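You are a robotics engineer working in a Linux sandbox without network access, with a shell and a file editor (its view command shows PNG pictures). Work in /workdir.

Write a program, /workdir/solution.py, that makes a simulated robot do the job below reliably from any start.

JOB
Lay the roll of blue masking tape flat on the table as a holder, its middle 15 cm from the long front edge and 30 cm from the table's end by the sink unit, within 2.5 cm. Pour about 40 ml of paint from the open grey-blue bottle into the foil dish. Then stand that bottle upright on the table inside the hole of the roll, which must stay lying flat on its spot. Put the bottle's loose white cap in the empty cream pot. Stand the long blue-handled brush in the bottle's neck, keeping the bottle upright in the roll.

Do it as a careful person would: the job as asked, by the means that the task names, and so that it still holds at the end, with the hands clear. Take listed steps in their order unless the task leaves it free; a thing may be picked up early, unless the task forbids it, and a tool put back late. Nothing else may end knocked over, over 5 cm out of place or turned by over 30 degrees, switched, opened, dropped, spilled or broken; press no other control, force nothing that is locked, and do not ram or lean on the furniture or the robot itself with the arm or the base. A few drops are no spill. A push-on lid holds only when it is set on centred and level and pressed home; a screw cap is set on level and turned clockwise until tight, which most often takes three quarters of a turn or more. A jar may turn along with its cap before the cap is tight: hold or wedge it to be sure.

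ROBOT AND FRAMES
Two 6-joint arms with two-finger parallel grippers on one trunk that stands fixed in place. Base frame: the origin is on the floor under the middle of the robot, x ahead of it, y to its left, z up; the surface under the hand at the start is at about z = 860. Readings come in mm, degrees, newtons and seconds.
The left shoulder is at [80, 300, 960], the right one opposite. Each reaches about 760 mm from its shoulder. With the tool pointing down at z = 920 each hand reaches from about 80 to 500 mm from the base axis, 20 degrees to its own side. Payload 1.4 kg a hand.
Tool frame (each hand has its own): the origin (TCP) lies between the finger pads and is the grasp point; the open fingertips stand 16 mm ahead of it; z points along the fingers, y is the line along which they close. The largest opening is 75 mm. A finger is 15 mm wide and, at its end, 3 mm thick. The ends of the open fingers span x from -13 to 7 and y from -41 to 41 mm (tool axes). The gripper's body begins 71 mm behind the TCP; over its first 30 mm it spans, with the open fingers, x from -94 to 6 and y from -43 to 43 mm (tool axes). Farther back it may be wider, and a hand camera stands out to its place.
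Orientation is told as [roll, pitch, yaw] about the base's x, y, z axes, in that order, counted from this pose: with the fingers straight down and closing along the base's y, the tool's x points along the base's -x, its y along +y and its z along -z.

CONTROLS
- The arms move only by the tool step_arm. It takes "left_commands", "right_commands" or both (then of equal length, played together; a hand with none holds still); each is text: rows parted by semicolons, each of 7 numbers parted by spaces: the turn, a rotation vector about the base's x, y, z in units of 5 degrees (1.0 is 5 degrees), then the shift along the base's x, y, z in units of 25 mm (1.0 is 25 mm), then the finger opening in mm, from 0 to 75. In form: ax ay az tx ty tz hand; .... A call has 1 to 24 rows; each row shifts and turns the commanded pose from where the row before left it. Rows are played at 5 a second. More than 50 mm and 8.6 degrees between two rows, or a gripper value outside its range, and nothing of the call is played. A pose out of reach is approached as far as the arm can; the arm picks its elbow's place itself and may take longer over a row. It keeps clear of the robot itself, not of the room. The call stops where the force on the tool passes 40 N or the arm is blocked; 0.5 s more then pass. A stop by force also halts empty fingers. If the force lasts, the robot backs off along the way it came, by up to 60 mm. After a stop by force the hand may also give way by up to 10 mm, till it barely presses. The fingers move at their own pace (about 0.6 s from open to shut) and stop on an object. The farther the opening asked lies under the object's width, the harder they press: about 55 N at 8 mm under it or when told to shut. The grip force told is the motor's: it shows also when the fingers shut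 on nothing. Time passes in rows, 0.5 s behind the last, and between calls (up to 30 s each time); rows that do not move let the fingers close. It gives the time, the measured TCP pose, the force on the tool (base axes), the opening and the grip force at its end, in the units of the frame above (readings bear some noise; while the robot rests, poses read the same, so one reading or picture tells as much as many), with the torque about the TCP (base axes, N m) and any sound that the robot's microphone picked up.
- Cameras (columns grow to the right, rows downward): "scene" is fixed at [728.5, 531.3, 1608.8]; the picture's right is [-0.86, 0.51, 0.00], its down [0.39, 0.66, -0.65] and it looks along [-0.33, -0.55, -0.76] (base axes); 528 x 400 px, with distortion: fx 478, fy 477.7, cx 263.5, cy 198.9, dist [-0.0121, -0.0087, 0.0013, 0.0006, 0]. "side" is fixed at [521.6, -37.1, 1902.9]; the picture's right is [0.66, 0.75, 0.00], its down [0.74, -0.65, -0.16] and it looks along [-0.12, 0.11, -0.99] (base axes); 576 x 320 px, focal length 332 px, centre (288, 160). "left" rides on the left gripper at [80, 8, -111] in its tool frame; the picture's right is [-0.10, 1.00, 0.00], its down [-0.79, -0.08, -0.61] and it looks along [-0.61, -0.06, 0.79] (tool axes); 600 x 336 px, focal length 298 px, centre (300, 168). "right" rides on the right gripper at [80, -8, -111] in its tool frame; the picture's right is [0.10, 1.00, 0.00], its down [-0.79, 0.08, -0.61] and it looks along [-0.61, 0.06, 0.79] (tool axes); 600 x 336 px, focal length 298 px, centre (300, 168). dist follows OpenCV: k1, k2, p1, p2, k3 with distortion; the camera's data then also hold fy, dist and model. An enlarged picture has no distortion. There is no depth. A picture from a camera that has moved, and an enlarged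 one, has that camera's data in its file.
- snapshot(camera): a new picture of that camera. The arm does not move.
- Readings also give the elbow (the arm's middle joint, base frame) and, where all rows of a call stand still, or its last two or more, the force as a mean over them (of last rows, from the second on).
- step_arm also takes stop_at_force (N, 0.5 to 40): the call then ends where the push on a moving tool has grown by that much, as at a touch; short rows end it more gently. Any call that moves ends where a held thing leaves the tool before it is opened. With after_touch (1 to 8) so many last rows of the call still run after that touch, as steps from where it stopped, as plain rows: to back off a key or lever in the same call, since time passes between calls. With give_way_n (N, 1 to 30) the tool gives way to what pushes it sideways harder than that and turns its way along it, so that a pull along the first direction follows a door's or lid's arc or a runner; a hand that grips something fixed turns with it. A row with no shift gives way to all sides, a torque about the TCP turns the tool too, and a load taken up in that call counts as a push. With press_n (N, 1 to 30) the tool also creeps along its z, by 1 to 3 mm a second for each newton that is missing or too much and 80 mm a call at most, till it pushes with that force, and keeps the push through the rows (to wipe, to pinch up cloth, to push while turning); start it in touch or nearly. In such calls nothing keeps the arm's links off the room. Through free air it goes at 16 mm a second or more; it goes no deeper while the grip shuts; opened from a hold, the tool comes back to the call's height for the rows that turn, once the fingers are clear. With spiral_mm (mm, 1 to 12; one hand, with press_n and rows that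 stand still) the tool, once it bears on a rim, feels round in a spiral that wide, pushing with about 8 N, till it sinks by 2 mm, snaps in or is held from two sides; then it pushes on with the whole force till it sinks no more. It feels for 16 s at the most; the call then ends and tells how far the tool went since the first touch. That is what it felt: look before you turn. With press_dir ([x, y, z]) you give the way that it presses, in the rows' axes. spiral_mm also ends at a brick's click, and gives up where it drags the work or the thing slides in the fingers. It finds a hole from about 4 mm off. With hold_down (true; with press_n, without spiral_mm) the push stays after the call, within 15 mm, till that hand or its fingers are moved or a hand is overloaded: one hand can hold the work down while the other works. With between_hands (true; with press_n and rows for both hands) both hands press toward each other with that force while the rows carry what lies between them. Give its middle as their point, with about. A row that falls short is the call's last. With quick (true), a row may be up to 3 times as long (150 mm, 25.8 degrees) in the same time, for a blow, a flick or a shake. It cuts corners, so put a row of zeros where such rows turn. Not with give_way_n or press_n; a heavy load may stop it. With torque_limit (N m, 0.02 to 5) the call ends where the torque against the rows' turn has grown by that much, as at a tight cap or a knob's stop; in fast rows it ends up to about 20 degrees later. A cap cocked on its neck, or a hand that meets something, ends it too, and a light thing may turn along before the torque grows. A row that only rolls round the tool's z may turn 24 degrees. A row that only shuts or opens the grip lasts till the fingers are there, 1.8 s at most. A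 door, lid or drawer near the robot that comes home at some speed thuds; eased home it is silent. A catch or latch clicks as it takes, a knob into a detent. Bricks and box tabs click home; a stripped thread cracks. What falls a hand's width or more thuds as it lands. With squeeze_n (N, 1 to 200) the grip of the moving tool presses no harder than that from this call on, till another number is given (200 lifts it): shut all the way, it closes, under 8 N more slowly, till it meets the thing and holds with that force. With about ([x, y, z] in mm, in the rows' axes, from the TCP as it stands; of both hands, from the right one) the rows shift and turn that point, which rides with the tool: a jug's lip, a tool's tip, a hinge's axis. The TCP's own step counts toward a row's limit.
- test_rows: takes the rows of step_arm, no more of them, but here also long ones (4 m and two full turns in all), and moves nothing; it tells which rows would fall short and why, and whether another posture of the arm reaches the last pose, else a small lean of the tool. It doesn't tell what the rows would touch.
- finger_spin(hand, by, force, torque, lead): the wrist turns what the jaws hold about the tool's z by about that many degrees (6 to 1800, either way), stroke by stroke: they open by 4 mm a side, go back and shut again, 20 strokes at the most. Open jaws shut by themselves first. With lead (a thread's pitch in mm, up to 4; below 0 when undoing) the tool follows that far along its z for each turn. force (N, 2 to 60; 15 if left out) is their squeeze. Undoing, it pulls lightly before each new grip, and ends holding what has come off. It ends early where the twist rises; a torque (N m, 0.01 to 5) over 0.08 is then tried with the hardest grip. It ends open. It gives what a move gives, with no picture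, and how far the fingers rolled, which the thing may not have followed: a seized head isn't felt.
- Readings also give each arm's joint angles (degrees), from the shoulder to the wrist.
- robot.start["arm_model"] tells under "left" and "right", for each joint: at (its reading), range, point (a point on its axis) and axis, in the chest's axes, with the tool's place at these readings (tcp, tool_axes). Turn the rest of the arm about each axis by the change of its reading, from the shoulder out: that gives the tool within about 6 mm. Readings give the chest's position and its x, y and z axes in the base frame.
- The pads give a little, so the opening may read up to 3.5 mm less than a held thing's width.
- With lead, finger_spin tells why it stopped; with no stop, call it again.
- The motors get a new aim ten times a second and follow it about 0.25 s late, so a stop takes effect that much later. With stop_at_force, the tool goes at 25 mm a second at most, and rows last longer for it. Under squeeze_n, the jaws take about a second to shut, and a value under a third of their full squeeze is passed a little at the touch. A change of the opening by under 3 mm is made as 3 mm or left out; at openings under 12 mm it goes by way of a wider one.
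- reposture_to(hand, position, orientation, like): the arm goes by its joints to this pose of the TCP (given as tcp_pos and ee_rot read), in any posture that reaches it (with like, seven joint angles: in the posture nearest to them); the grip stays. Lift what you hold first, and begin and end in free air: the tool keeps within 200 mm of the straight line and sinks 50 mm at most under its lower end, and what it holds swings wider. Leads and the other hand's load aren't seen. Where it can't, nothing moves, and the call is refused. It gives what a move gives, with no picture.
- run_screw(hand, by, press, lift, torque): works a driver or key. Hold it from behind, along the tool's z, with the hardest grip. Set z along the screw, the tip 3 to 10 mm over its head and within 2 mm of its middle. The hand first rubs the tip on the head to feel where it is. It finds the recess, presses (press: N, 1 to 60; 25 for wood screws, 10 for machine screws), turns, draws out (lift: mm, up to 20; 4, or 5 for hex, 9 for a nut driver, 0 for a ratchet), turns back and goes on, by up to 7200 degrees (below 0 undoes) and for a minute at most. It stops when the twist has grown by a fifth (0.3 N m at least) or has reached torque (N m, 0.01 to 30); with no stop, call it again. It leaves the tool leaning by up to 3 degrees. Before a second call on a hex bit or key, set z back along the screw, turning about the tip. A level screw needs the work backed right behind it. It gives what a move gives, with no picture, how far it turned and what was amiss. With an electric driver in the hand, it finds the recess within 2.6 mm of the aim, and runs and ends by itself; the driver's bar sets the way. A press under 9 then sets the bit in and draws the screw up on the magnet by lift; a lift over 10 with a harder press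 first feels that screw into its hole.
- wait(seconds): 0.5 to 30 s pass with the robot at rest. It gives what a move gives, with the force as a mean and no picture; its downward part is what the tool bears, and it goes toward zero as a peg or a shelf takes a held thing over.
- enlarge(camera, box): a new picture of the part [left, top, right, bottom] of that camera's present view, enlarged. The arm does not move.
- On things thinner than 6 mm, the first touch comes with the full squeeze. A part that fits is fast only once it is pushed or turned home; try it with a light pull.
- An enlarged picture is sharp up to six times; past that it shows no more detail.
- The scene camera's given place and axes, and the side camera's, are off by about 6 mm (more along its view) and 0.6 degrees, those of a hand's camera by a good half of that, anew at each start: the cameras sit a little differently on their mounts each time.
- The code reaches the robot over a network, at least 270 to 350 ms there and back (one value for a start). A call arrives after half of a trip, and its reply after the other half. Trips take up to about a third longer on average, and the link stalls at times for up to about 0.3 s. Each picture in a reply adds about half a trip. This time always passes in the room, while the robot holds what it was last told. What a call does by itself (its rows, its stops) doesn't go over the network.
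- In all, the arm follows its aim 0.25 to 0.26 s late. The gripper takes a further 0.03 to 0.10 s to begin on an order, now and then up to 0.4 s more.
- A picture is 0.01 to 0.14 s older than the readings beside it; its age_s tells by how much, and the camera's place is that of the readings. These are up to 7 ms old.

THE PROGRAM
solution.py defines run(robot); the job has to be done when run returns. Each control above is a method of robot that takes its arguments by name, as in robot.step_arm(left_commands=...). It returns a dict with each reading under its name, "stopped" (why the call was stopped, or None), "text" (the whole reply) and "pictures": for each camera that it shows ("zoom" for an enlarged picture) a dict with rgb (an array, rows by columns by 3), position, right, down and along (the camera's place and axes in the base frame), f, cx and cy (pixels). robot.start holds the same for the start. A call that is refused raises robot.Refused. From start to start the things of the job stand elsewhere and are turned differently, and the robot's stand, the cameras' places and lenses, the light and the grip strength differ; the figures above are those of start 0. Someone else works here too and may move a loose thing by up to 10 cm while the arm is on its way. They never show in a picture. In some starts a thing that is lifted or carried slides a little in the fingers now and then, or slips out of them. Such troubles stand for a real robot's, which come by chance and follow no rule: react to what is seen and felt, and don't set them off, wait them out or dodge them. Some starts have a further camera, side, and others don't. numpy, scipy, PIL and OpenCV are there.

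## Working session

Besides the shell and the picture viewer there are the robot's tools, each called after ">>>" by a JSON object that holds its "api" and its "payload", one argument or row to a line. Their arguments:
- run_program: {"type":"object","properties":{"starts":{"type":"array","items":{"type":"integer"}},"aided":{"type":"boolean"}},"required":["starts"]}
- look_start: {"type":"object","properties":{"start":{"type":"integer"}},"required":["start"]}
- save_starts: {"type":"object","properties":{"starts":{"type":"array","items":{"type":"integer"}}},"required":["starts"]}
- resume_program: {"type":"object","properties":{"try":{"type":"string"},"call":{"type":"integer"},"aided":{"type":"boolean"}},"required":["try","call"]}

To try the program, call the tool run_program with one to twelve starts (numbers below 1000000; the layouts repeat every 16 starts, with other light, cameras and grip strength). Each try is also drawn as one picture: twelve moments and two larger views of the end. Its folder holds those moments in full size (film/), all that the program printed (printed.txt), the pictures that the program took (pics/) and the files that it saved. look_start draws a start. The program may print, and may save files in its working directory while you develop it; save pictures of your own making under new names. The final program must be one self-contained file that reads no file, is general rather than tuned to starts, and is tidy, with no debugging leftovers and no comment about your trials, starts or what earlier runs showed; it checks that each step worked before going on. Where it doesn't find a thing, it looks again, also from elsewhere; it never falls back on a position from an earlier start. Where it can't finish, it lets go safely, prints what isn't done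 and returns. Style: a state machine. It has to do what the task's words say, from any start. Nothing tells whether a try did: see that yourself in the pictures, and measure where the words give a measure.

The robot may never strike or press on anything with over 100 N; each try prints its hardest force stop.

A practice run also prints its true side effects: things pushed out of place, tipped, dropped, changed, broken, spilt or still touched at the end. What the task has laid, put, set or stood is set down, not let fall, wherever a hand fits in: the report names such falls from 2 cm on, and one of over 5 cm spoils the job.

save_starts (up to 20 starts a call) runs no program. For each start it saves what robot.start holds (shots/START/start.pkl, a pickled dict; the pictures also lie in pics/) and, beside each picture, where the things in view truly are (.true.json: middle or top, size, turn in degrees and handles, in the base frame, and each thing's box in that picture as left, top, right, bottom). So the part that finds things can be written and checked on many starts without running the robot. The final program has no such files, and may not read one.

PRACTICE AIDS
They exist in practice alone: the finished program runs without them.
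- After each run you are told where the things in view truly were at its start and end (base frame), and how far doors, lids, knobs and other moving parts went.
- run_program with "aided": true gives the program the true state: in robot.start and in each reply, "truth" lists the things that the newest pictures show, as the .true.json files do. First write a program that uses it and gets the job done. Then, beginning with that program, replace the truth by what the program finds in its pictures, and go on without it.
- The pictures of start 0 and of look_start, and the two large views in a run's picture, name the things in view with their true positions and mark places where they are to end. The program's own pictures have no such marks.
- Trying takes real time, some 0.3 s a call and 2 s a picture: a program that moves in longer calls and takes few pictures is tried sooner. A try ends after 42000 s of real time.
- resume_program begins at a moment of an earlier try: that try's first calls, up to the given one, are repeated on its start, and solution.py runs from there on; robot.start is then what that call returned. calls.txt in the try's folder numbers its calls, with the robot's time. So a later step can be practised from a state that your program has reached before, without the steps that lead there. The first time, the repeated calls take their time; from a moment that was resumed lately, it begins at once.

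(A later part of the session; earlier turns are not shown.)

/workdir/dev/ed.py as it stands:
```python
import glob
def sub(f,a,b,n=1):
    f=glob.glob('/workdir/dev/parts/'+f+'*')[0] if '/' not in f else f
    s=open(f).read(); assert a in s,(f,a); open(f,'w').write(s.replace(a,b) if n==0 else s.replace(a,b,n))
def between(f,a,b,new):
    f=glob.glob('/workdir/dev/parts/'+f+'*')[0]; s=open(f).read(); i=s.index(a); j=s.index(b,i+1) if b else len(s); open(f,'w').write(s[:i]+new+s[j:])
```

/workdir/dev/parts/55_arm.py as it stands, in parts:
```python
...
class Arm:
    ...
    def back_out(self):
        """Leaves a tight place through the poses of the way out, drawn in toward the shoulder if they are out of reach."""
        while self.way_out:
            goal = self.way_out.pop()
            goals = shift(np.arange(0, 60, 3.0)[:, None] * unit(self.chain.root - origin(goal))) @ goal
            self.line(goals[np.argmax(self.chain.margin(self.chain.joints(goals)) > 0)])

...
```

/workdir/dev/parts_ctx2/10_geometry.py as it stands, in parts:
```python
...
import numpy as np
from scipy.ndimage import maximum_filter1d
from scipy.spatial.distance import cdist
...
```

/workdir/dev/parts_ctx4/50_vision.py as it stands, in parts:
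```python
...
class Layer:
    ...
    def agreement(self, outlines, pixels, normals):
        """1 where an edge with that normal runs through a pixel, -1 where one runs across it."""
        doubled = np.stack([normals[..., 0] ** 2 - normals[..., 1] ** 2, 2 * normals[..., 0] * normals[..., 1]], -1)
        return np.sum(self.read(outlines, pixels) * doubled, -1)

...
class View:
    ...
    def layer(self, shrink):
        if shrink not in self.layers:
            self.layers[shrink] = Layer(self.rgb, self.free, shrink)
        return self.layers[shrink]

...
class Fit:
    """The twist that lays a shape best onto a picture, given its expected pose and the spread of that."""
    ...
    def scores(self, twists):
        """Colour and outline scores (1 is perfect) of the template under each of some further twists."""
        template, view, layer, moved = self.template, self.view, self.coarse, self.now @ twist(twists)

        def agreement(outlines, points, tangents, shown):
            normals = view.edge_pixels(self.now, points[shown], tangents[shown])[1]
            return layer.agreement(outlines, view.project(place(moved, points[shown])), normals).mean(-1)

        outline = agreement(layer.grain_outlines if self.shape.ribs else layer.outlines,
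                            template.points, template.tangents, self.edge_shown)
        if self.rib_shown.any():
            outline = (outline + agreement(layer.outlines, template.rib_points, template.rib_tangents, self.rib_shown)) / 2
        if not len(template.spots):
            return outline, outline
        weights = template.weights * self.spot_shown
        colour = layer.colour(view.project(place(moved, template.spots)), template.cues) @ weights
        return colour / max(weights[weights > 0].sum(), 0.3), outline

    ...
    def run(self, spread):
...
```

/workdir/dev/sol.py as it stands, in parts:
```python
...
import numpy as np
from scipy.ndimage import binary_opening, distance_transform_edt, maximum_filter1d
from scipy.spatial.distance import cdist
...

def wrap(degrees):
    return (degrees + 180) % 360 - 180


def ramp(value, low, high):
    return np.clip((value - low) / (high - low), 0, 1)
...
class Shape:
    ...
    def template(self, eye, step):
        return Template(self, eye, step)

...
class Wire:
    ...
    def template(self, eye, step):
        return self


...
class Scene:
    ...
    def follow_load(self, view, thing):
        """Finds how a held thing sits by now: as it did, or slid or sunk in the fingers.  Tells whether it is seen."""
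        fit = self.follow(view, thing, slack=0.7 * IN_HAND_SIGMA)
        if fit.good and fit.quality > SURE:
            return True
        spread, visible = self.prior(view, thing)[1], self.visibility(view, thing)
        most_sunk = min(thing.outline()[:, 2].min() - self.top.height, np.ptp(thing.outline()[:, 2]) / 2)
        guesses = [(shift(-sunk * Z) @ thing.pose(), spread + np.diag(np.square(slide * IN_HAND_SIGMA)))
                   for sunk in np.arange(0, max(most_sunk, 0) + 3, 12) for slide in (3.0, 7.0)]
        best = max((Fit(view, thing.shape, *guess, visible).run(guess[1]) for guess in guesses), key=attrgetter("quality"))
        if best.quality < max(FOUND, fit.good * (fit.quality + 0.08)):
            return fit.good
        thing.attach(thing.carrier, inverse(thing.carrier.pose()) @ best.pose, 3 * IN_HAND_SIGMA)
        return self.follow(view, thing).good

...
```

```bash
cd /workdir/dev; python - <<'EOF'
from ed import *
sub('10',"from scipy.ndimage import binary_opening, distance_transform_edt, maximum_filter1d","from scipy.ndimage import maximum_filter1d")
sub('10','''def wrap(degrees):
    return (degrees + 180) % 360 - 180


''','')
sub('55','"""Leaves a tight place through the poses of the way out, drawn in toward the shoulder if they are out of reach."""','"""Leaves a tight place by the way out; a pose on it that is out of reach is drawn in toward the shoulder."""')
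sub('60','''        best = max((Fit(view, thing.shape, *guess, visible).run(guess[1]) for guess in guesses), key=attrgetter("quality"))
''','''        fits = [Fit(view, thing.shape, guess, search, visible).run(search) for guess, search in guesses]
        best = max(fits, key=attrgetter("quality"))
''')
sub('50','''            outline = (outline + agreement(layer.outlines, template.rib_points, template.rib_tangents, self.rib_shown)) / 2
''','''            ribs = agreement(layer.outlines, template.rib_points, template.rib_tangents, self.rib_shown)
            outline = (outline + ribs) / 2
''')
EOF
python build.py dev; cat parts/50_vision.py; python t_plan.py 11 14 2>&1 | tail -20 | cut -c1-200
```

```text
# ----------------------------------------------------------------------------------------------------
# Pictures and fits
# ----------------------------------------------------------------------------------------------------

def blur(image, sigma):
    return cv2.GaussianBlur(image, (0, 0), sigma)


def edge_directions(image):
    """The direction of the edge at each pixel as a doubled angle, of length 1 at a strong edge."""
    gx, gy = (np.atleast_3d(cv2.Sobel(image, -1, *order)) / 4 for order in ((1, 0), (0, 1)))
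    xx, yy, xy = (gx * gx).sum(2), (gy * gy).sum(2), (gx * gy).sum(2)
    return blur(np.dstack([xx - yy, 2 * xy]) / (xx + yy + 30)[..., None], 0.9)


def camera_pose(picture):
    axes = np.array([picture["right"], picture["down"], picture["along"]], float).T
    return pose(Rotation.from_matrix(axes).as_matrix(), np.array(picture["position"], float))


class Layer:
    """A picture, shrunk by a whole factor, and the maps that fits read from it."""

    def __init__(self, rgb, free, shrink):
        size = (rgb.shape[1] // shrink, rgb.shape[0] // shrink)
        self.scale = np.array(size) / rgb.shape[1::-1]
        self.shrink = shrink
        self.rgb = cv2.resize(rgb.astype(np.float32), size, interpolation=cv2.INTER_AREA)
        self.free = cv2.resize(free.astype(np.float32), size, interpolation=cv2.INTER_AREA)[..., None] > 0.5

    @cached_property
    def lab(self):
        return blur(cv2.cvtColor(self.rgb / 255, cv2.COLOR_RGB2Lab), 0.7)

    @cached_property
    def grain(self):
        """Near 1 on the fine, bright texture of fluted foil."""
        light = np.log(self.rgb.mean(2) + 15)
        busy = blur(ramp(np.abs(blur(light, 0.4) - blur(light, 1.3)), 0.015, 0.07), 1.3)
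        disc = cv2.getStructuringElement(cv2.MORPH_ELLIPSE, (5, 5))
        return blur(cv2.erode(cv2.morphologyEx(ramp(busy, 0.15, 0.6), cv2.MORPH_CLOSE, disc), disc), 0.8)

    @cached_property
    def outlines(self):
        return edge_directions(self.lab)

    @cached_property
    def grain_outlines(self):
        return edge_directions(40 * self.grain)

    @cached_property
    def cues(self):
        """How much each pixel looks BLUE, NAVY, CREAM, PALE, TEAL, ORANGE, like PAINT and like the foil's GRAIN."""
        r, g, b = np.moveaxis(blur(self.rgb, 0.6), 2, 0)
        most, least = np.maximum(np.maximum(r, g), b), np.minimum(np.minimum(r, g), b)
        yellow = (g - b - np.abs(r - g) / 2) / (most + 20)
        warmth = np.log((r + 12) / (b + 12))
        blueness = (b - (r + g) / 2) / (b + 20)
        return np.dstack([
            ramp(blueness, 0.1, 0.28),
            ramp((b - g) / (b + 20), 0.42, 0.55),
            ramp(yellow, 0.0, 0.1) * ramp(yellow, 0.6, 0.45),
            ramp(np.sqrt(least), 6, 14) * ramp((most - least) / (most + 20), 0.4, 0.25),
            ramp((np.minimum(g, b) - r) / (most + 12), 0.02, 0.14),
            ramp(warmth - blur(warmth, 3), 0.05, 0.3) * ramp(warmth, 0.1, 0.5),
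            ramp(blueness, 0.25, 0.45),
            self.grain,
        ]) * self.free

    def read(self, image, pixels):
        """Interpolates a map of this layer at pixels of the full picture."""
        flat = ((pixels.reshape(-1, 2) + 0.5) * self.scale - 0.5).astype(np.float32)
        rows = np.resize(flat, (len(flat) // 1024 + 1, 1024, 2))
        values = cv2.remap(image, rows, None, cv2.INTER_LINEAR, borderMode=cv2.BORDER_REPLICATE)
        return values.reshape((-1,) + image.shape[2:])[:len(flat)].reshape(pixels.shape[:-1] + image.shape[2:])

    def colour(self, pixels, cues):
        index = np.clip((pixels + 0.5) * self.scale, 0, np.array(self.rgb.shape[1::-1]) - 1).astype(int)
        return self.cues[index[..., 1], index[..., 0], cues]

    def agreement(self, outlines, pixels, normals):
        """1 where an edge with that normal runs through a pixel, -1 where one runs across it."""
        doubled = np.stack([normals[..., 0] ** 2 - normals[..., 1] ** 2, 2 * normals[..., 0] * normals[..., 1]], -1)
        return np.sum(self.read(outlines, pixels) * doubled, -1)

    def edges(self, image, pixels, normals, window):
        """How far along each normal the likeliest edge of a map lies, and how strong it is."""
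        steps = np.arange(-window - 2, window + 3)
        along = normals[:, None, ::-1] * [1, -1]
        cut = sum(self.read(image, pixels[:, None] + self.shrink * (steps[:, None] * normals[:, None] + aside * along))
                  for aside in (-1.5, 0, 1.5)) / 3
        slope = length((cut[:, 2:] - cut[:, :-2]).reshape(len(cut), len(steps) - 2, -1))
        before, here, after = slope[:, :-2], slope[:, 1:-1], slope[:, 2:]
        merit = ((here >= before) & (here > after)) * np.minimum(here, 20) * np.exp(-(steps[2:-2] / window) ** 2)
        best = np.arange(len(cut)), merit.argmax(1)
        fraction = (before - after)[best] / np.minimum(2 * (before - 2 * here + after)[best], -1e-6)
        return (steps[2:-2][best[1]] + np.clip(fraction, -0.5, 0.5)) * self.shrink, here[best] * (merit[best] > 0)


class View:
    """A picture of a hand's camera, with the posture that it was taken in."""

    def __init__(self, picture, arm, gap=None):
        self.arm, self.rgb, self.focal = arm, picture["rgb"], picture["f"]
        self.centre = np.array([picture["cx"], picture["cy"]]) - 0.5
        self.size = np.array(self.rgb.shape[1::-1])
        self.q = arm.chain.joints(camera_pose(picture) @ inverse(arm.camera.offset))
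        self.free = self.past_fingers(arm.gap if gap is None else gap)
        self.layers = {}

    def past_fingers(self, gap):
        """The pixels that the hand itself does not hide."""
        pieces = [finger[k:k + 2].reshape(-1, 3) for finger in finger_corners(gap) for k in range(len(finger) - 1)]
        pieces.append(vector(*grid([-94, 7], [-60, 60], [-66, -90])))
        hidden = np.zeros(self.rgb.shape[:2], np.uint8)
        for piece in pieces:
            pixels = self.project(place(inverse(self.arm.camera.local()), piece))
            cv2.fillConvexPoly(hidden, cv2.convexHull(pixels.astype(np.int32)), 1)
        free = cv2.distanceTransform(1 - hidden, cv2.DIST_L2, 3) > 0.025 * self.focal
        return np.pad(free[2:-2, 2:-2], 2)

    def layer(self, shrink):
        if shrink not in self.layers:
            self.layers[shrink] = Layer(self.rgb, self.free, shrink)
        return self.layers[shrink]

    def layer_for(self, distance, pixels_per_mm):
        return self.layer(int(np.clip(round(self.focal / distance / pixels_per_mm), 1, 6)))

    def pose(self):
        return self.arm.pose(self.q) @ self.arm.camera.local()

    def errors(self, frame):
        return {**self.arm.errors(frame, self.q), self.arm.camera.name: adjoint(self.pose(), frame)}

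    def project(self, seen):
        """Pixels of points that are given in the camera's frame."""
        return self.centre + self.focal * seen[..., :2] / np.maximum(seen[..., 2:], 1)

    def frames(self, seen, border=3, past_fingers=True):
        """Whether points that are given in the camera's frame lie in the picture."""
        pixels = self.project(seen)
        index = np.clip(np.round(pixels), 0, self.size - 1).astype(int)
        inside = (seen[..., 2] > 30) & np.all(np.abs(pixels - self.size / 2) < self.size / 2 - border, -1)
        return inside & (self.free[index[..., 1], index[..., 0]] | (not past_fingers))

    def shows(self, points, past_fingers=True):
        """Whether points of the room lie in the picture."""
        return self.frames(place(inverse(self.pose()), points), past_fingers=past_fingers)

    def edge_pixels(self, relative, points, tangents):
        """Pixels and normals of edge points of a frame whose pose from the camera is `relative`."""
        pixels = self.project(place(relative, points))
        along = unit(self.project(place(relative, points + 0.1 * tangents)) - pixels)
        return pixels, along[..., ::-1] * [1, -1]

    def pixel_motion(self, relative, points):
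        """How the pixels of points move with a twist of their frame, by point, pixel axis and twist axis."""
        nudged = place(relative @ twist(0.01 * np.eye(6)), points)
        return np.moveaxis(self.project(nudged) - self.project(place(relative, points)), 0, -1) / 0.01


class Fit:
    """The twist that lays a shape best onto a picture, given its expected pose and the spread of that."""

    def __init__(self, view, shape, expected, spread, visible):
        self.view, self.shape, self.visible, self.spread = view, shape, visible, spread
        self.expected, self.relative = expected, inverse(view.pose()) @ expected
        self.distance = length(place(self.relative, shape.height / 2 * Z[None])[0])
        self.coarse = view.layer_for(self.distance, 1.0)
        self.twist, self.information = np.zeros(6), np.zeros((6, 6))
        self.quality = self.colour = self.outline = 0.0
        self.aim(self.coarse)

    @property
    def pose(self):
        return self.expected @ twist(self.twist)

    def aim(self, layer):
        """Lays out the template for the present twist and notes which parts of it are in plain view."""
        self.now = self.relative @ twist(self.twist)
        step = 3 * layer.shrink * self.distance / self.view.focal
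        self.template = template = self.shape.template(origin(inverse(self.now)), step)
        shown = self.visible(place(self.pose, np.vstack([template.points, template.rib_points, template.spots])))
        self.edge_shown, self.rib_shown, self.spot_shown = np.split(
            shown, np.cumsum([len(template.points), len(template.rib_points)]))
        self.share = self.edge_shown.sum() / max(len(self.edge_shown), 1)

    def scores(self, twists):
        """Colour and outline scores (1 is perfect) of the template under each of some further twists."""
        template, view, layer, moved = self.template, self.view, self.coarse, self.now @ twist(twists)

        def agreement(outlines, points, tangents, shown):
            normals = view.edge_pixels(self.now, points[shown], tangents[shown])[1]
            return layer.agreement(outlines, view.project(place(moved, points[shown])), normals).mean(-1)

        outline = agreement(layer.grain_outlines if self.shape.ribs else layer.outlines,
                            template.points, template.tangents, self.edge_shown)
        if self.rib_shown.any():
            ribs = agreement(layer.outlines, template.rib_points, template.rib_tangents, self.rib_shown)
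            outline = (outline + ribs) / 2
        if not len(template.spots):
            return outline, outline
        weights = template.weights * self.spot_shown
        colour = layer.colour(view.project(place(moved, template.spots)), template.cues) @ weights
        return colour / max(weights[weights > 0].sum(), 0.3), outline

    def search(self, spread):
        """Tries twists on grids along the directions of `spread` that move the picture most."""
        variances, directions = np.linalg.eigh(spread)
        root = directions * np.sqrt(np.maximum(variances, 0))
        motion = self.view.pixel_motion(self.now, self.template.points[self.edge_shown]) @ root
        _, pixels, modes = np.linalg.svd(motion.reshape(-1, 6) / np.sqrt(len(motion)), full_matrices=False)
        modes, pixels = modes @ root.T, pixels / self.coarse.shrink + 1e-6
        best = np.zeros(6)
        for pair, reach in (((0, 1), 3.5), ((2, 3), 3), ((0, 1), 1), ((2, 4), 1.5), ((0, 1), 0.4)):
            counts = [int(np.clip(reach * pixels[k] / 1.3, 0 if pixels[k] < 0.4 else 2, 22)) for k in pair]
            trials = np.tile(best, ((2 * counts[0] + 1) * (2 * counts[1] + 1), 1))
            trials[:, pair] += np.transpose(grid(*[np.arange(-n, n + 1) * reach / max(n, 1) for n in counts]))
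            colour, outline = self.scores(trials @ modes)
            best = trials[np.argmax(0.5 * colour + outline - 0.004 * np.sum(trials ** 2, 1))]
        self.twist = self.twist + best @ modes

    def refine(self):
        """Gauss-Newton steps on the distances between the template's edges and the picture's."""
        prior = np.linalg.inv(self.spread)
        fine = self.coarse if self.shape.ribs else self.view.layer_for(self.distance, 3.0)
        for layer, window in ((self.coarse, 4), (self.coarse, 3), (self.coarse, 2), (fine, 3), (fine, 2), (fine, 2)):
            self.aim(layer)
            if self.edge_shown.sum() < 8:
                return
            points = self.template.points[self.edge_shown]
            pixels, normals = self.view.edge_pixels(self.now, points, self.template.tangents[self.edge_shown])
            misses, strengths = layer.edges(40 * layer.grain if self.shape.ribs else layer.lab, pixels, normals, window)
            rows = np.einsum("np,npk->nk", normals, self.view.pixel_motion(self.now, points))
            step = np.zeros(6)
            for _ in range(3):
                left = (misses - rows @ step) / layer.shrink
                weights = ramp(strengths, 1, 10) / (1 + (left / (0.3 * window)) ** 2) / layer.shrink ** 2
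                self.information = rows.T @ (weights[:, None] * rows)
                step = np.linalg.solve(self.information + prior, rows.T @ (weights * misses) - prior @ self.twist)
            self.twist = self.twist + step

    def run(self, spread):
        if self.edge_shown.sum() >= 8 and self.share > 0.15:
            self.search(spread)
            self.refine()
            self.aim(self.coarse)
        if self.edge_shown.sum() >= 8 and self.share > 0.2:
            self.colour, self.outline = (score[0] for score in self.scores(np.zeros((1, 6))))
            self.quality = np.sqrt(max(self.colour, 0) * max(self.outline, 0)) * min(1.0, 0.5 + 0.75 * self.share)
        return self


def likely_poses(view, thing, top, spots, count):
    """The resting poses over some spots of the table at which a picture's colours suit a thing best."""
    shape, to_camera = thing.shape, inverse(view.pose()) @ top.pose()
    eye = origin(inverse(to_camera))
    seen = place(to_camera, spots + min(shape.height / 2, shape.radius) * Z)
    pixels = view.project(seen)
    inside = (seen[:, 2] > 40) & np.all(np.abs(pixels - view.size / 2) < view.size / 2 + 20, -1)
    if not inside.any():
        return []
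    layer = view.layer_for(np.median(length(seen[inside])), 1.0)
    if shape.lying:
        spots = spots[inside & (layer.colour(pixels, BLUE) > 0.5)]
        around = view.project(place(to_camera, (spots[:, None] + 14 * heading(np.arange(0, 360, 30))).reshape(-1, 3)))
        spots = spots[layer.colour(around, BLUE).reshape(-1, 12).mean(1) < 0.45][:1500]
        which, yaws = grid(np.arange(len(spots)), np.arange(0, 360, 3))
        groups = [(thing.resting_pose(spots[which.astype(int)], yaws), np.array([-400.0, 0, shape.height / 2]))]
    else:
        spots = spots[inside]
        band = np.digitize(np.degrees(np.arcsin(unit(eye - spots)[:, 2])), [35, 55])
        groups = [(thing.resting_pose(spots[band == k], bearing(eye - spots[band == k])), 400 * heading(rise)[[0, 2, 1]])
                  for k, rise in enumerate((27, 45, 66))]
    scores = []
    for poses, typical_eye in groups:
        template = Template(shape, typical_eye, 8.0)
        for part in np.array_split(poses, len(poses) // 5000 + 1):
            pixels = view.project(place(to_camera @ part, template.spots))
            scores.append(layer.colour(pixels, template.cues) @ template.weights)
    poses, scores = np.concatenate([poses for poses, _ in groups]), np.concatenate(scores)
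    ends = place(poses, np.array([0 * Z, shape.height * Z]))
    result = []
    while len(result) < count and len(scores) and scores.max() > 0.15:
        best = scores.argmax()
        result.append(poses[best])
        scores[length(ends - ends[best]).max(1) < 25] = 0
    return result


11 tape   -5.6 l 0s | bottle   -0.7 r 1s | cap  -13.2 r 2s | brush   -5.3 r 0s
14 tape   -3.2 l 0s | bottle   -0.7 r 0s | cap   -7.6 r 4s | brush   -7.0 r 0s
```

>>> {"api": "run_program", "payload": {
  "starts": [203,206,192,193,194,195,196,197,198,200,202,207],
  "aided": true
}}

```text
start 203: the program ran to its end; ended at 574 s after 252 calls; force stops 0; side effects: none; picture: runs/020_start203/film.png
truly, at the start (base frame, mm): masking tape middle [622.0, 227.0, 872.0], turned 171.0 degrees; steel table top [880.0, -300.0, 860.0], turned -180.0 degrees; paint bottle middle [501.0, -66.0, 933.0], turned 74.0 degrees; foil dish middle [570.0, -200.0, 872.0], turned -180.0 degrees; paint bottle cap middle [500.0, 0.0, 868.0], turned -180.0 degrees; mixing pot middle [651.0, -89.0, 890.0], turned -8.0 degrees; art brush middle [489.0, -396.0, 865.0], turned 77.0 degrees; paint blue top [501.0, -66.0, 864.0], turned 74.0 degrees; glue stick middle [740.0, -320.0, 904.0], turned -90.0 degrees; glue stick cap middle [740.0, -320.0, 943.0], turned -90.0 degrees; flower painting middle [755.0, 320.0, 860.0], turned -169.0 degrees; rubber stamp middle [740.0, -420.0, 899.0], turned -102.0 degrees; blunt pencil middle [758.0, -222.0, 864.0], turned -91.0 degrees; blunt pencil middle [771.0, -258.0, 864.0], turned -82.0 degrees; sun painting middle [770.0, 205.0, 860.0], turned 172.0 degrees; blunt pencil middle [778.0, -191.0, 864.0], turned -97.0 degrees
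truly, at the end (base frame, mm): masking tape middle [572.0, 100.0, 872.0], turned 165.0 degrees; steel table top [880.0, -300.0, 860.0], turned -180.0 degrees; paint bottle middle [575.0, 100.0, 933.0], turned 74.0 degrees; foil dish middle [570.0, -200.0, 872.0], turned 180.0 degrees; paint bottle cap middle [657.0, -86.0, 872.0], turned 160.0 degrees; mixing pot middle [651.0, -89.0, 890.0], turned -8.0 degrees; art brush middle [570.0, 100.0, 976.0], turned 14.0 degrees; paint blue top [575.0, 100.0, 864.0], turned 74.0 degrees
truly, parts that move: turntable plate turns from 0 (shut) to 360 (open) degrees: 0 at the start, 0 to 0 on the way, 0 at the end; ink pad lid turns from 0 (shut) to 115 (open) degrees: -0 at the start, -0 to -0 on the way, -0 at the end
The job is done.
ml=31.0

start 206: the program ran to its end; ended at 1148 s after 459 calls; force stops 0; side effects: brush blue on the floor; picture: runs/020_start206/film.png
truly, at the start (base frame, mm): masking tape middle [499.0, 252.0, 872.0], turned 170.0 degrees; steel table top [830.0, -300.0, 860.0], turned -180.0 degrees; paint bottle middle [413.0, -76.0, 933.0], turned -66.0 degrees; foil dish middle [533.0, -214.0, 872.0], turned 113.0 degrees; paint bottle cap middle [450.0, 0.0, 868.0], turned -180.0 degrees; mixing pot middle [585.0, -43.0, 890.0], turned -111.0 degrees; art brush middle [485.0, -371.0, 865.0], turned -177.0 degrees; paint blue top [413.0, -76.0, 864.0], turned -66.0 degrees; glue stick middle [690.0, -320.0, 904.0], turned -90.0 degrees; glue stick cap middle [690.0, -320.0, 943.0], turned -90.0 degrees; flower painting middle [705.0, 320.0, 860.0], turned -169.0 degrees; rubber stamp middle [690.0, -420.0, 899.0], turned -102.0 degrees; blunt pencil middle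 [708.0, -222.0, 864.0], turned -91.0 degrees; blunt pencil middle [721.0, -258.0, 864.0], turned -82.0 degrees; sun painting middle [720.0, 205.0, 860.0], turned 172.0 degrees; blunt pencil middle [728.0, -191.0, 864.0], turned -97.0 degrees
truly, at the end (base frame, mm): masking tape middle [520.0, 100.0, 872.0], turned 169.0 degrees; steel table top [830.0, -300.0, 860.0], turned -180.0 degrees; paint bottle middle [523.0, 100.0, 933.0], turned -62.0 degrees; foil dish middle [533.0, -214.0, 872.0], turned 113.0 degrees; paint bottle cap middle [593.0, -39.0, 872.0], turned 171.0 degrees; mixing pot middle [585.0, -43.0, 890.0], turned -111.0 degrees; art brush middle [277.0, 89.0, 3.0], turned -50.0 degrees; paint blue top [523.0, 100.0, 864.0], turned -62.0 degrees; glue stick cap middle [690.0, -320.0, 943.0], turned -90.0 degrees; glue stick middle [690.0, -320.0, 904.0], turned -90.0 degrees; rubber stamp middle [690.0, -420.0, 899.0], turned -102.0 degrees
truly, parts that move: turntable plate turns from 0 (shut) to 360 (open) degrees: 0 at the start, 0 to 0 on the way, 0 at the end; ink pad lid turns from 0 (shut) to 115 (open) degrees: -0 at the start, -0 to -0 on the way, -0 at the end
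ack while trying to stand the brush in the bottle: the right arm does not reach
Setback while trying to stand the brush in the bottle: the left arm does not reach
Setback while trying to stand the brush in the bottle: stopped in row 4 (left hand): the held thing left the t
Setback while trying to stand the brush in the bottle: the brush is not to be found
Setback while trying to stand the brush in the bottle: the brush is not to be found
Not done: stand the brush in the bottle; check the result
ml=43.1

start 192: the program ran to its end; ended at 622 s after 273 calls; force stops 0; side effects: none; picture: runs/020_start192/film.png
truly, at the start (base frame, mm): masking tape middle [429.0, 254.0, 872.0], turned -107.0 degrees; steel table top [830.0, -250.0, 860.0], turned -180.0 degrees; paint bottle middle [463.0, -26.0, 933.0], turned -78.0 degrees; foil dish middle [529.0, -161.0, 872.0], turned -64.0 degrees; paint bottle cap middle [450.0, 50.0, 868.0], turned -180.0 degrees; mixing pot middle [601.0, -13.0, 890.0], turned 173.0 degrees; art brush middle [497.0, -334.0, 865.0], turned 30.0 degrees; paint blue top [463.0, -26.0, 864.0], turned -78.0 degrees; glue stick middle [690.0, -270.0, 904.0], turned -90.0 degrees; glue stick cap middle [690.0, -270.0, 943.0], turned -90.0 degrees; rubber stamp middle [690.0, -370.0, 899.0], turned -102.0 degrees; blunt pencil middle [721.0, -208.0, 864.0], turned -82.0 degrees; blunt pencil middle [708.0, -172.0, 864.0], turned -91.0 degrees; blunt pencil middle [728.0, -141.0, 864.0], turned -97.0 degrees; wooden plaque middle [710.0, -490.0, 864.0], turned -180.0 degrees; blank card middle [712.0, -55.0, 860.0], turned -173.0 degrees
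truly, at the end (base frame, mm): masking tape middle [519.0, 147.0, 872.0], turned -114.0 degrees; steel table top [830.0, -250.0, 860.0], turned -180.0 degrees; paint bottle middle [520.0, 146.0, 933.0], turned -56.0 degrees; foil dish middle [529.0, -161.0, 872.0], turned -64.0 degrees; paint bottle cap middle [618.0, -4.0, 872.0], turned 163.0 degrees; mixing pot middle [610.0, -9.0, 890.0], turned 172.0 degrees; art brush middle [517.0, 144.0, 976.0], turned 2.0 degrees; paint blue top [520.0, 146.0, 864.0], turned -56.0 degrees; glue stick cap middle [690.0, -270.0, 943.0], turned -90.0 degrees; glue stick middle [690.0, -270.0, 904.0], turned -90.0 degrees; rubber stamp middle [690.0, -370.0, 899.0], turned -102.0 degrees
truly, parts that move: turntable plate turns from 0 (shut) to 360 (open) degrees: 0 at the start, 0 to 0 on the way, 0 at the end; ink pad lid turns from 0 (shut) to 115 (open) degrees: -0 at the start, -0 to -0 on the way, -0 at the end
The job is done.
ml=37.6

start 193: the program ran to its end; ended at 728 s after 300 calls; force stops 0; side effects: none; picture: runs/020_start193/film.png
truly, at the start (base frame, mm): masking tape middle [613.0, 251.0, 872.0], turned 76.0 degrees; steel table top [930.0, -300.0, 860.0], turned -180.0 degrees; paint bottle middle [510.0, -187.0, 933.0], turned 20.0 degrees; foil dish middle [624.0, -187.0, 872.0], turned -82.0 degrees; paint bottle cap middle [550.0, 0.0, 868.0], turned -180.0 degrees; mixing pot middle [690.0, -57.0, 890.0], turned 59.0 degrees; art brush middle [645.0, -351.0, 865.0], turned 160.0 degrees; paint blue top [510.0, -187.0, 864.0], turned 20.0 degrees; glue stick middle [790.0, -320.0, 904.0], turned -90.0 degrees; glue stick cap middle [790.0, -320.0, 943.0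], turned -90.0 degrees; flower painting middle [805.0, 320.0, 860.0], turned -169.0 degrees; rubber stamp middle [790.0, -420.0, 899.0], turned -102.0 degrees; blunt pencil middle [808.0, -222.0, 864.0], turned -91.0 degrees; blunt pencil middle [821.0, -258.0, 864.0], turned -82.0 degrees; sun painting middle [820.0, 205.0, 860.0], turned 172.0 degrees; blunt pencil middle [828.0, -191.0, 864.0], turned -97.0 degrees
truly, at the end (base frame, mm): masking tape middle [622.0, 101.0, 872.0], turned 65.0 degrees; steel table top [930.0, -300.0, 860.0], turned -180.0 degrees; paint bottle middle [624.0, 103.0, 933.0], turned 33.0 degrees; foil dish middle [624.0, -187.0, 872.0], turned -82.0 degrees; paint bottle cap middle [698.0, -53.0, 872.0], turned 167.0 degrees; mixing pot middle [690.0, -57.0, 890.0], turned 58.0 degrees; art brush middle [623.0, 106.0, 976.0], turned -63.0 degrees; paint blue top [624.0, 103.0, 864.0], turned 33.0 degrees
truly, parts that move: turntable plate turns from 0 (shut) to 360 (open) degrees: 0 at the start, 0 to 0 on the way, 0 at the end; ink pad lid turns from 0 (shut) to 115 (open) degrees: -0 at the start, -0 to -0 on the way, -0 at the end
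The job is done.
ml=47.4

start 194: the program ran to its end; ended at 686 s after 281 calls; force stops 0; side effects: none; picture: runs/020_start194/film.png
truly, at the start (base frame, mm): masking tape middle [521.0, 187.0, 872.0], turned 94.0 degrees; steel table top [880.0, -350.0, 860.0], turned -180.0 degrees; paint bottle middle [479.0, -113.0, 933.0], turned 8.0 degrees; foil dish middle [550.0, -253.0, 872.0], turned 72.0 degrees; paint bottle cap middle [500.0, -50.0, 868.0], turned -180.0 degrees; mixing pot middle [595.0, -106.0, 890.0], turned -159.0 degrees; art brush middle [526.0, -474.0, 865.0], turned 19.0 degrees; paint blue top [479.0, -113.0, 864.0], turned 8.0 degrees; glue stick middle [740.0, -370.0, 904.0], turned -90.0 degrees; glue stick cap middle [740.0, -370.0, 943.0], turned -90.0 degrees; blunt pencil middle [758.0, -272.0, 864.0], turned -91.0 degrees; flower painting middle [755.0, 270.0, 860.0], turned -169.0 degrees; blunt pencil middle [771.0, -308.0, 864.0], turned -82.0 degrees; blunt pencil middle [778.0, -241.0, 864.0], turned -97.0 degrees; rubber stamp middle [740.0, -470.0, 899.0], turned -102.0 degrees; blank card middle [762.0, -155.0, 860.0], turned -173.0 degrees
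truly, at the end (base frame, mm): masking tape middle [572.0, 49.0, 872.0], turned 80.0 degrees; steel table top [880.0, -350.0, 860.0], turned -180.0 degrees; paint bottle middle [573.0, 50.0, 933.0], turned 19.0 degrees; foil dish middle [550.0, -253.0, 872.0], turned 72.0 degrees; paint bottle cap middle [604.0, -104.0, 872.0], turned 170.0 degrees; mixing pot middle [595.0, -106.0, 890.0], turned -159.0 degrees; art brush middle [571.0, 47.0, 976.0], turned 25.0 degrees; paint blue top [573.0, 50.0, 864.0], turned 19.0 degrees
truly, parts that move: turntable plate turns from 0 (shut) to 360 (open) degrees: 0 at the start, 0 to 0 on the way, 0 at the end
The job is done.
ml=32.1

start 195: the program ran to its end; ended at 735 s after 320 calls; force stops 0; side effects: brush blue was dropped, not set down; picture: runs/020_start195/film.png
truly, at the start (base frame, mm): masking tape middle [496.0, 246.0, 872.0], turned 104.0 degrees; steel table top [880.0, -300.0, 860.0], turned -180.0 degrees; paint bottle middle [483.0, -60.0, 933.0], turned -177.0 degrees; foil dish middle [537.0, -220.0, 872.0], turned 9.0 degrees; paint bottle cap middle [500.0, 0.0, 868.0], turned -180.0 degrees; mixing pot middle [651.0, -57.0, 890.0], turned 75.0 degrees; art brush middle [583.0, -337.0, 865.0], turned 173.0 degrees; paint blue top [483.0, -60.0, 864.0], turned -177.0 degrees; glue stick middle [740.0, -320.0, 904.0], turned -90.0 degrees; glue stick cap middle [740.0, -320.0, 943.0], turned -90.0 degrees; flower painting middle [755.0, 320.0, 860.0], turned -169.0 degrees; rubber stamp middle [740.0, -420.0, 899.0], turned -102.0 degrees; blunt pencil middle [758.0, -222.0, 864.0], turned -91.0 degrees; blunt pencil middle [771.0, -258.0, 864.0], turned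 -82.0 degrees; sun painting middle [770.0, 205.0, 860.0], turned 172.0 degrees; blunt pencil middle [778.0, -191.0, 864.0], turned -97.0 degrees
truly, at the end (base frame, mm): masking tape middle [572.0, 98.0, 872.0], turned 89.0 degrees; steel table top [880.0, -300.0, 860.0], turned -180.0 degrees; paint bottle middle [575.0, 101.0, 933.0], turned 177.0 degrees; foil dish middle [537.0, -220.0, 872.0], turned 9.0 degrees; paint bottle cap middle [658.0, -53.0, 872.0], turned 165.0 degrees; mixing pot middle [651.0, -57.0, 890.0], turned 75.0 degrees; art brush middle [708.0, 170.0, 875.0], turned 23.0 degrees; paint blue top [575.0, 101.0, 864.0], turned 177.0 degrees
truly, parts that move: turntable plate turns from 0 (shut) to 360 (open) degrees: 0 at the start, 0 to 0 on the way, 0 at the end
while trying to stand the brush in the bottle: there is no good grip on the brush
Setback while trying to stand the brush in the bottle: there is no good grip on the brush
Setback while trying to stand the brush in the bottle: there is no good grip on the brush
Setback while trying to stand the brush in the bottle: there is no good grip on the brush
Setback while trying to stand the brush in the bottle: there is no good grip on the brush
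Not done: stand the brush in the bottle; check the result
ml=41.5

start 196: the program ran to its end; ended at 667 s after 283 calls; force stops 0; side effects: none; picture: runs/020_start196/film.png
truly, at the start (base frame, mm): masking tape middle [560.0, 224.0, 872.0], turned -5.0 degrees; steel table top [880.0, -350.0, 860.0], turned -180.0 degrees; paint bottle middle [482.0, -129.0, 933.0], turned 1.0 degrees; foil dish middle [526.0, -253.0, 872.0], turned -172.0 degrees; paint bottle cap middle [500.0, -50.0, 868.0], turned -180.0 degrees; mixing pot middle [645.0, -119.0, 890.0], turned 158.0 degrees; art brush middle [486.0, -450.0, 865.0], turned -53.0 degrees; paint blue top [482.0, -129.0, 864.0], turned 1.0 degrees; glue stick middle [740.0, -370.0, 904.0], turned -90.0 degrees; glue stick cap middle [740.0, -370.0, 943.0], turned -90.0 degrees; blunt pencil middle [758.0, -272.0, 864.0], turned -91.0 degrees; flower painting middle [755.0, 270.0, 860.0], turned -169.0 degrees; blunt pencil middle [771.0, -308.0, 864.0], turned -82.0 degrees; blunt pencil middle [778.0, -241.0, 864.0], turned -97.0 degrees; rubber stamp middle [740.0, -470.0, 899.0], turned -102.0 degrees; blank card middle [762.0, -155.0, 860.0], turned -173.0 degrees
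truly, at the end (base frame, mm): masking tape middle [575.0, 48.0, 872.0], turned -26.0 degrees; steel table top [880.0, -350.0, 860.0], turned -180.0 degrees; paint bottle middle [578.0, 47.0, 933.0], turned 5.0 degrees; foil dish middle [526.0, -253.0, 872.0], turned -172.0 degrees; paint bottle cap middle [652.0, -118.0, 872.0], turned 167.0 degrees; mixing pot middle [644.0, -120.0, 890.0], turned 160.0 degrees; art brush middle [575.0, 44.0, 976.0], turned 21.0 degrees; paint blue top [578.0, 47.0, 864.0], turned 5.0 degrees
truly, parts that move: turntable plate turns from 0 (shut) to 360 (open) degrees: 0 at the start, 0 to 0 on the way, 0 at the end
The job is done.
ml=32.9

start 197: the program ran to its end; ended at 577 s after 252 calls; force stops 0; side effects: none; picture: runs/020_start197/film.png
truly, at the start (base frame, mm): masking tape middle [566.0, 180.0, 872.0], turned 101.0 degrees; steel table top [880.0, -300.0, 860.0], turned -180.0 degrees; paint bottle middle [519.0, -68.0, 933.0], turned -123.0 degrees; foil dish middle [487.0, -190.0, 872.0], turned -103.0 degrees; paint bottle cap middle [500.0, 0.0, 868.0], turned -180.0 degrees; mixing pot middle [615.0, -56.0, 890.0], turned 42.0 degrees; art brush middle [512.0, -399.0, 865.0], turned 112.0 degrees; paint blue top [519.0, -68.0, 864.0], turned -123.0 degrees; glue stick middle [740.0, -320.0, 904.0], turned -90.0 degrees; glue stick cap middle [740.0, -320.0, 943.0], turned -90.0 degrees; flower painting middle [755.0, 320.0, 860.0], turned -169.0 degrees; rubber stamp middle [740.0, -420.0, 899.0], turned -102.0 degrees; blunt pencil middle [758.0, -222.0, 864.0], turned -91.0 degrees; blunt pencil middle [771.0, -258.0, 864.0], turned -82.0 degrees; sun painting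 middle [770.0, 205.0, 860.0], turned 172.0 degrees; blunt pencil middle [778.0, -191.0, 864.0], turned -97.0 degrees
truly, at the end (base frame, mm): masking tape middle [572.0, 99.0, 872.0], turned 79.0 degrees; steel table top [880.0, -300.0, 860.0], turned -180.0 degrees; paint bottle middle [574.0, 98.0, 933.0], turned -107.0 degrees; foil dish middle [487.0, -190.0, 872.0], turned -103.0 degrees; paint bottle cap middle [623.0, -53.0, 872.0], turned 171.0 degrees; mixing pot middle [615.0, -56.0, 890.0], turned 42.0 degrees; art brush middle [574.0, 99.0, 976.0], turned -121.0 degrees; paint blue top [574.0, 98.0, 864.0], turned -107.0 degrees
truly, parts that move: turntable plate turns from 0 (shut) to 360 (open) degrees: 0 at the start, 0 to 0 on the way, 0 at the end; ink pad lid turns from 0 (shut) to 115 (open) degrees: -0 at the start, -0 to -0 on the way, -0 at the end
The job is done.
ml=42.1

start 198: the program ran to its end; ended at 617 s after 260 calls; force stops 0; side effects: none; picture: runs/020_start198/film.png
truly, at the start (base frame, mm): masking tape middle [584.0, 164.0, 872.0], turned 163.0 degrees; steel table top [880.0, -350.0, 860.0], turned -180.0 degrees; paint bottle middle [516.0, -145.0, 933.0], turned 18.0 degrees; foil dish middle [588.0, -272.0, 872.0], turned -89.0 degrees; paint bottle cap middle [500.0, -50.0, 868.0], turned -180.0 degrees; mixing pot middle [637.0, -80.0, 890.0], turned 12.0 degrees; art brush middle [557.0, -448.0, 865.0], turned 126.0 degrees; paint blue top [516.0, -145.0, 864.0], turned 18.0 degrees; glue stick middle [740.0, -370.0, 904.0], turned -90.0 degrees; glue stick cap middle [740.0, -370.0, 943.0], turned -90.0 degrees; blunt pencil middle [758.0, -272.0, 864.0], turned -91.0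 degrees; flower painting middle [755.0, 270.0, 860.0], turned -169.0 degrees; blunt pencil middle [771.0, -308.0, 864.0], turned -82.0 degrees; blunt pencil middle [778.0, -241.0, 864.0], turned -97.0 degrees; rubber stamp middle [740.0, -470.0, 899.0], turned -102.0 degrees; blank card middle [762.0, -155.0, 860.0], turned -173.0 degrees
truly, at the end (base frame, mm): masking tape middle [574.0, 49.0, 872.0], turned 146.0 degrees; steel table top [880.0, -350.0, 860.0], turned -180.0 degrees; paint bottle middle [575.0, 52.0, 933.0], turned 33.0 degrees; foil dish middle [588.0, -272.0, 872.0], turned -89.0 degrees; paint bottle cap middle [641.0, -77.0, 872.0], turned 155.0 degrees; mixing pot middle [637.0, -80.0, 890.0], turned 12.0 degrees; art brush middle [574.0, 50.0, 975.0], turned -147.0 degrees; paint blue top [575.0, 52.0, 864.0], turned 33.0 degrees
truly, parts that move: turntable plate turns from 0 (shut) to 360 (open) degrees: 0 at the start, 0 to 0 on the way, 0 at the end; ink pad lid turns from 0 (shut) to 115 (open) degrees: -0 at the start, -0 to -0 on the way, -0 at the end
The job is done.
ml=32.1

start 200: the program ran to its end; ended at 684 s after 288 calls; force stops 0; side effects: none; picture: runs/020_start200/film.png
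truly, at the start (base frame, mm): masking tape middle [599.0, 186.0, 872.0], turned -102.0 degrees; paint bottle middle [573.0, -81.0, 933.0], turned 56.0 degrees; foil dish middle [643.0, -218.0, 872.0], turned 97.0 degrees; paint bottle cap middle [550.0, 0.0, 868.0], turned -180.0 degrees; mixing pot middle [687.0, -90.0, 890.0], turned 87.0 degrees; art brush middle [586.0, -359.0, 865.0], turned 152.0 degrees; paint blue top [573.0, -81.0, 864.0], turned 56.0 degrees; glue stick middle [790.0, -320.0, 904.0], turned -90.0 degrees; glue stick cap middle [790.0, -320.0, 943.0], turned -90.0 degrees; flower painting middle [805.0, 320.0, 860.0], turned -169.0 degrees; blunt pencil middle [808.0, -222.0, 864.0], turned -91.0 degrees; blunt pencil middle [821.0, -258.0, 864.0], turned -82.0 degrees; sun painting middle [820.0, 205.0, 860.0], turned 172.0 degrees; blunt pencil middle [828.0, -191.0, 864.0], turned -97.0 degrees
truly, at the end (base frame, mm): masking tape middle [624.0, 98.0, 872.0], turned -118.0 degrees; steel table top [930.0, -300.0, 860.0], turned -180.0 degrees; paint bottle middle [625.0, 97.0, 933.0], turned 64.0 degrees; foil dish middle [643.0, -218.0, 872.0], turned 97.0 degrees; paint bottle cap middle [604.0, 13.0, 868.0], turned 130.0 degrees; mixing pot middle [687.0, -90.0, 890.0], turned 87.0 degrees; art brush middle [586.0, -359.0, 865.0], turned 152.0 degrees; paint blue top [625.0, 97.0, 864.0], turned 64.0 degrees
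truly, parts that move: turntable plate turns from 0 (shut) to 360 (open) degrees: 0 at the start, 0 to 0 on the way, 0 at the end; ink pad lid turns from 0 (shut) to 115 (open) degrees: -0 at the start, -0 to -0 on the way, -0 at the end
cap in the pot: the fingers missed the cap
Setback while trying to put the cap in the pot: the fingers missed the cap
Setback while trying to put the cap in the pot: the fingers missed the cap
Setback while trying to put the cap in the pot: the fingers missed the cap
Setback while trying to put the cap in the pot: the fingers missed the cap
Setback while trying to put the cap in the pot: the fingers missed the cap
Not done: put the cap in the pot; stand the brush in the bottle; check the result
ml=31.1

start 202: the program ran to its end; ended at 617 s after 265 calls; force stops 0; side effects: none; picture: runs/020_start202/film.png
truly, at the start (base frame, mm): masking tape middle [624.0, 265.0, 872.0], turned 95.0 degrees; steel table top [880.0, -300.0, 860.0], turned -180.0 degrees; paint bottle middle [494.0, -63.0, 933.0], turned 89.0 degrees; foil dish middle [523.0, -222.0, 872.0], turned 178.0 degrees; paint bottle cap middle [500.0, 0.0, 868.0], turned -180.0 degrees; mixing pot middle [648.0, -78.0, 890.0], turned 154.0 degrees; art brush middle [510.0, -343.0, 865.0], turned 168.0 degrees; paint blue top [494.0, -63.0, 864.0], turned 89.0 degrees; glue stick middle [740.0, -320.0, 904.0], turned -90.0 degrees; glue stick cap middle [740.0, -320.0, 943.0], turned -90.0 degrees; flower painting middle [755.0, 320.0, 860.0], turned -169.0 degrees; rubber stamp middle [740.0, -420.0, 899.0], turned -102.0 degrees; blunt pencil middle [758.0, -222.0, 864.0], turned -91.0 degrees; blunt pencil middle [771.0, -258.0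, 864.0], turned -82.0 degrees; sun painting middle [770.0, 205.0, 860.0], turned 172.0 degrees; blunt pencil middle [778.0, -191.0, 864.0], turned -97.0 degrees
truly, at the end (base frame, mm): masking tape middle [573.0, 105.0, 872.0], turned 58.0 degrees; steel table top [880.0, -300.0, 860.0], turned -180.0 degrees; paint bottle middle [575.0, 105.0, 933.0], turned 94.0 degrees; foil dish middle [523.0, -222.0, 872.0], turned 178.0 degrees; paint bottle cap middle [648.0, -81.0, 872.0], turned 156.0 degrees; mixing pot middle [648.0, -78.0, 890.0], turned 154.0 degrees; art brush middle [576.0, 106.0, 976.0], turned -129.0 degrees; paint blue top [575.0, 105.0, 864.0], turned 94.0 degrees
truly, parts that move: turntable plate turns from 0 (shut) to 360 (open) degrees: 0 at the start, 0 to 0 on the way, 0 at the end; ink pad lid turns from 0 (shut) to 115 (open) degrees: -0 at the start, -0 to -0 on the way, -0 at the end
Setback while trying to lay the tape roll on its spot: the tape has been moved
The job is done.
ml=40.2

start 207: the program ran to its end; ended at 571 s after 251 calls; force stops 0; side effects: none; picture: runs/020_start207/film.png
truly, at the start (base frame, mm): masking tape middle [556.0, 311.0, 872.0], turned -162.0 degrees; steel table top [830.0, -300.0, 860.0], turned -180.0 degrees; paint bottle middle [403.0, -99.0, 933.0], turned 121.0 degrees; foil dish middle [520.0, -200.0, 872.0], turned -180.0 degrees; paint bottle cap middle [450.0, 0.0, 868.0], turned -180.0 degrees; mixing pot middle [562.0, -74.0, 890.0], turned -164.0 degrees; art brush middle [506.0, -365.0, 865.0], turned 140.0 degrees; paint blue top [403.0, -99.0, 864.0], turned 121.0 degrees; glue stick middle [690.0, -320.0, 904.0], turned -90.0 degrees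; glue stick cap middle [690.0, -320.0, 943.0], turned -90.0 degrees; rubber stamp middle [690.0, -420.0, 899.0], turned -102.0 degrees; blunt pencil middle [708.0, -222.0, 864.0], turned -91.0 degrees; blunt pencil middle [721.0, -258.0, 864.0], turned -82.0 degrees; blunt pencil middle [728.0, -191.0, 864.0], turned -97.0 degrees; blank card middle [712.0, -105.0, 860.0], turned -173.0 degrees; wooden plaque middle [710.0, -540.0, 864.0], turned -180.0 degrees
truly, at the end (base frame, mm): masking tape middle [520.0, 102.0, 872.0], turned 176.0 degrees; steel table top [830.0, -300.0, 860.0], turned -180.0 degrees; paint bottle middle [523.0, 101.0, 933.0], turned 119.0 degrees; foil dish middle [520.0, -200.0, 872.0], turned -180.0 degrees; paint bottle cap middle [568.0, -70.0, 872.0], turned 168.0 degrees; mixing pot middle [562.0, -74.0, 890.0], turned -164.0 degrees; art brush middle [523.0, 101.0, 975.0], turned -135.0 degrees; paint blue top [523.0, 101.0, 864.0], turned 119.0 degrees; glue stick cap middle [690.0, -320.0, 943.0], turned -90.0 degrees; glue stick middle [690.0, -320.0, 904.0], turned -90.0 degrees; rubber stamp middle [690.0, -420.0, 899.0], turned -102.0 degrees
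truly, parts that move: turntable plate turns from 0 (shut) to 360 (open) degrees: 0 at the start, 0 to 0 on the way, 0 at the end; ink pad lid turns from 0 (shut) to 115 (open) degrees: -0 at the start, -0 to -0 on the way, -0 at the end
The job is done.
ml=50.2
```

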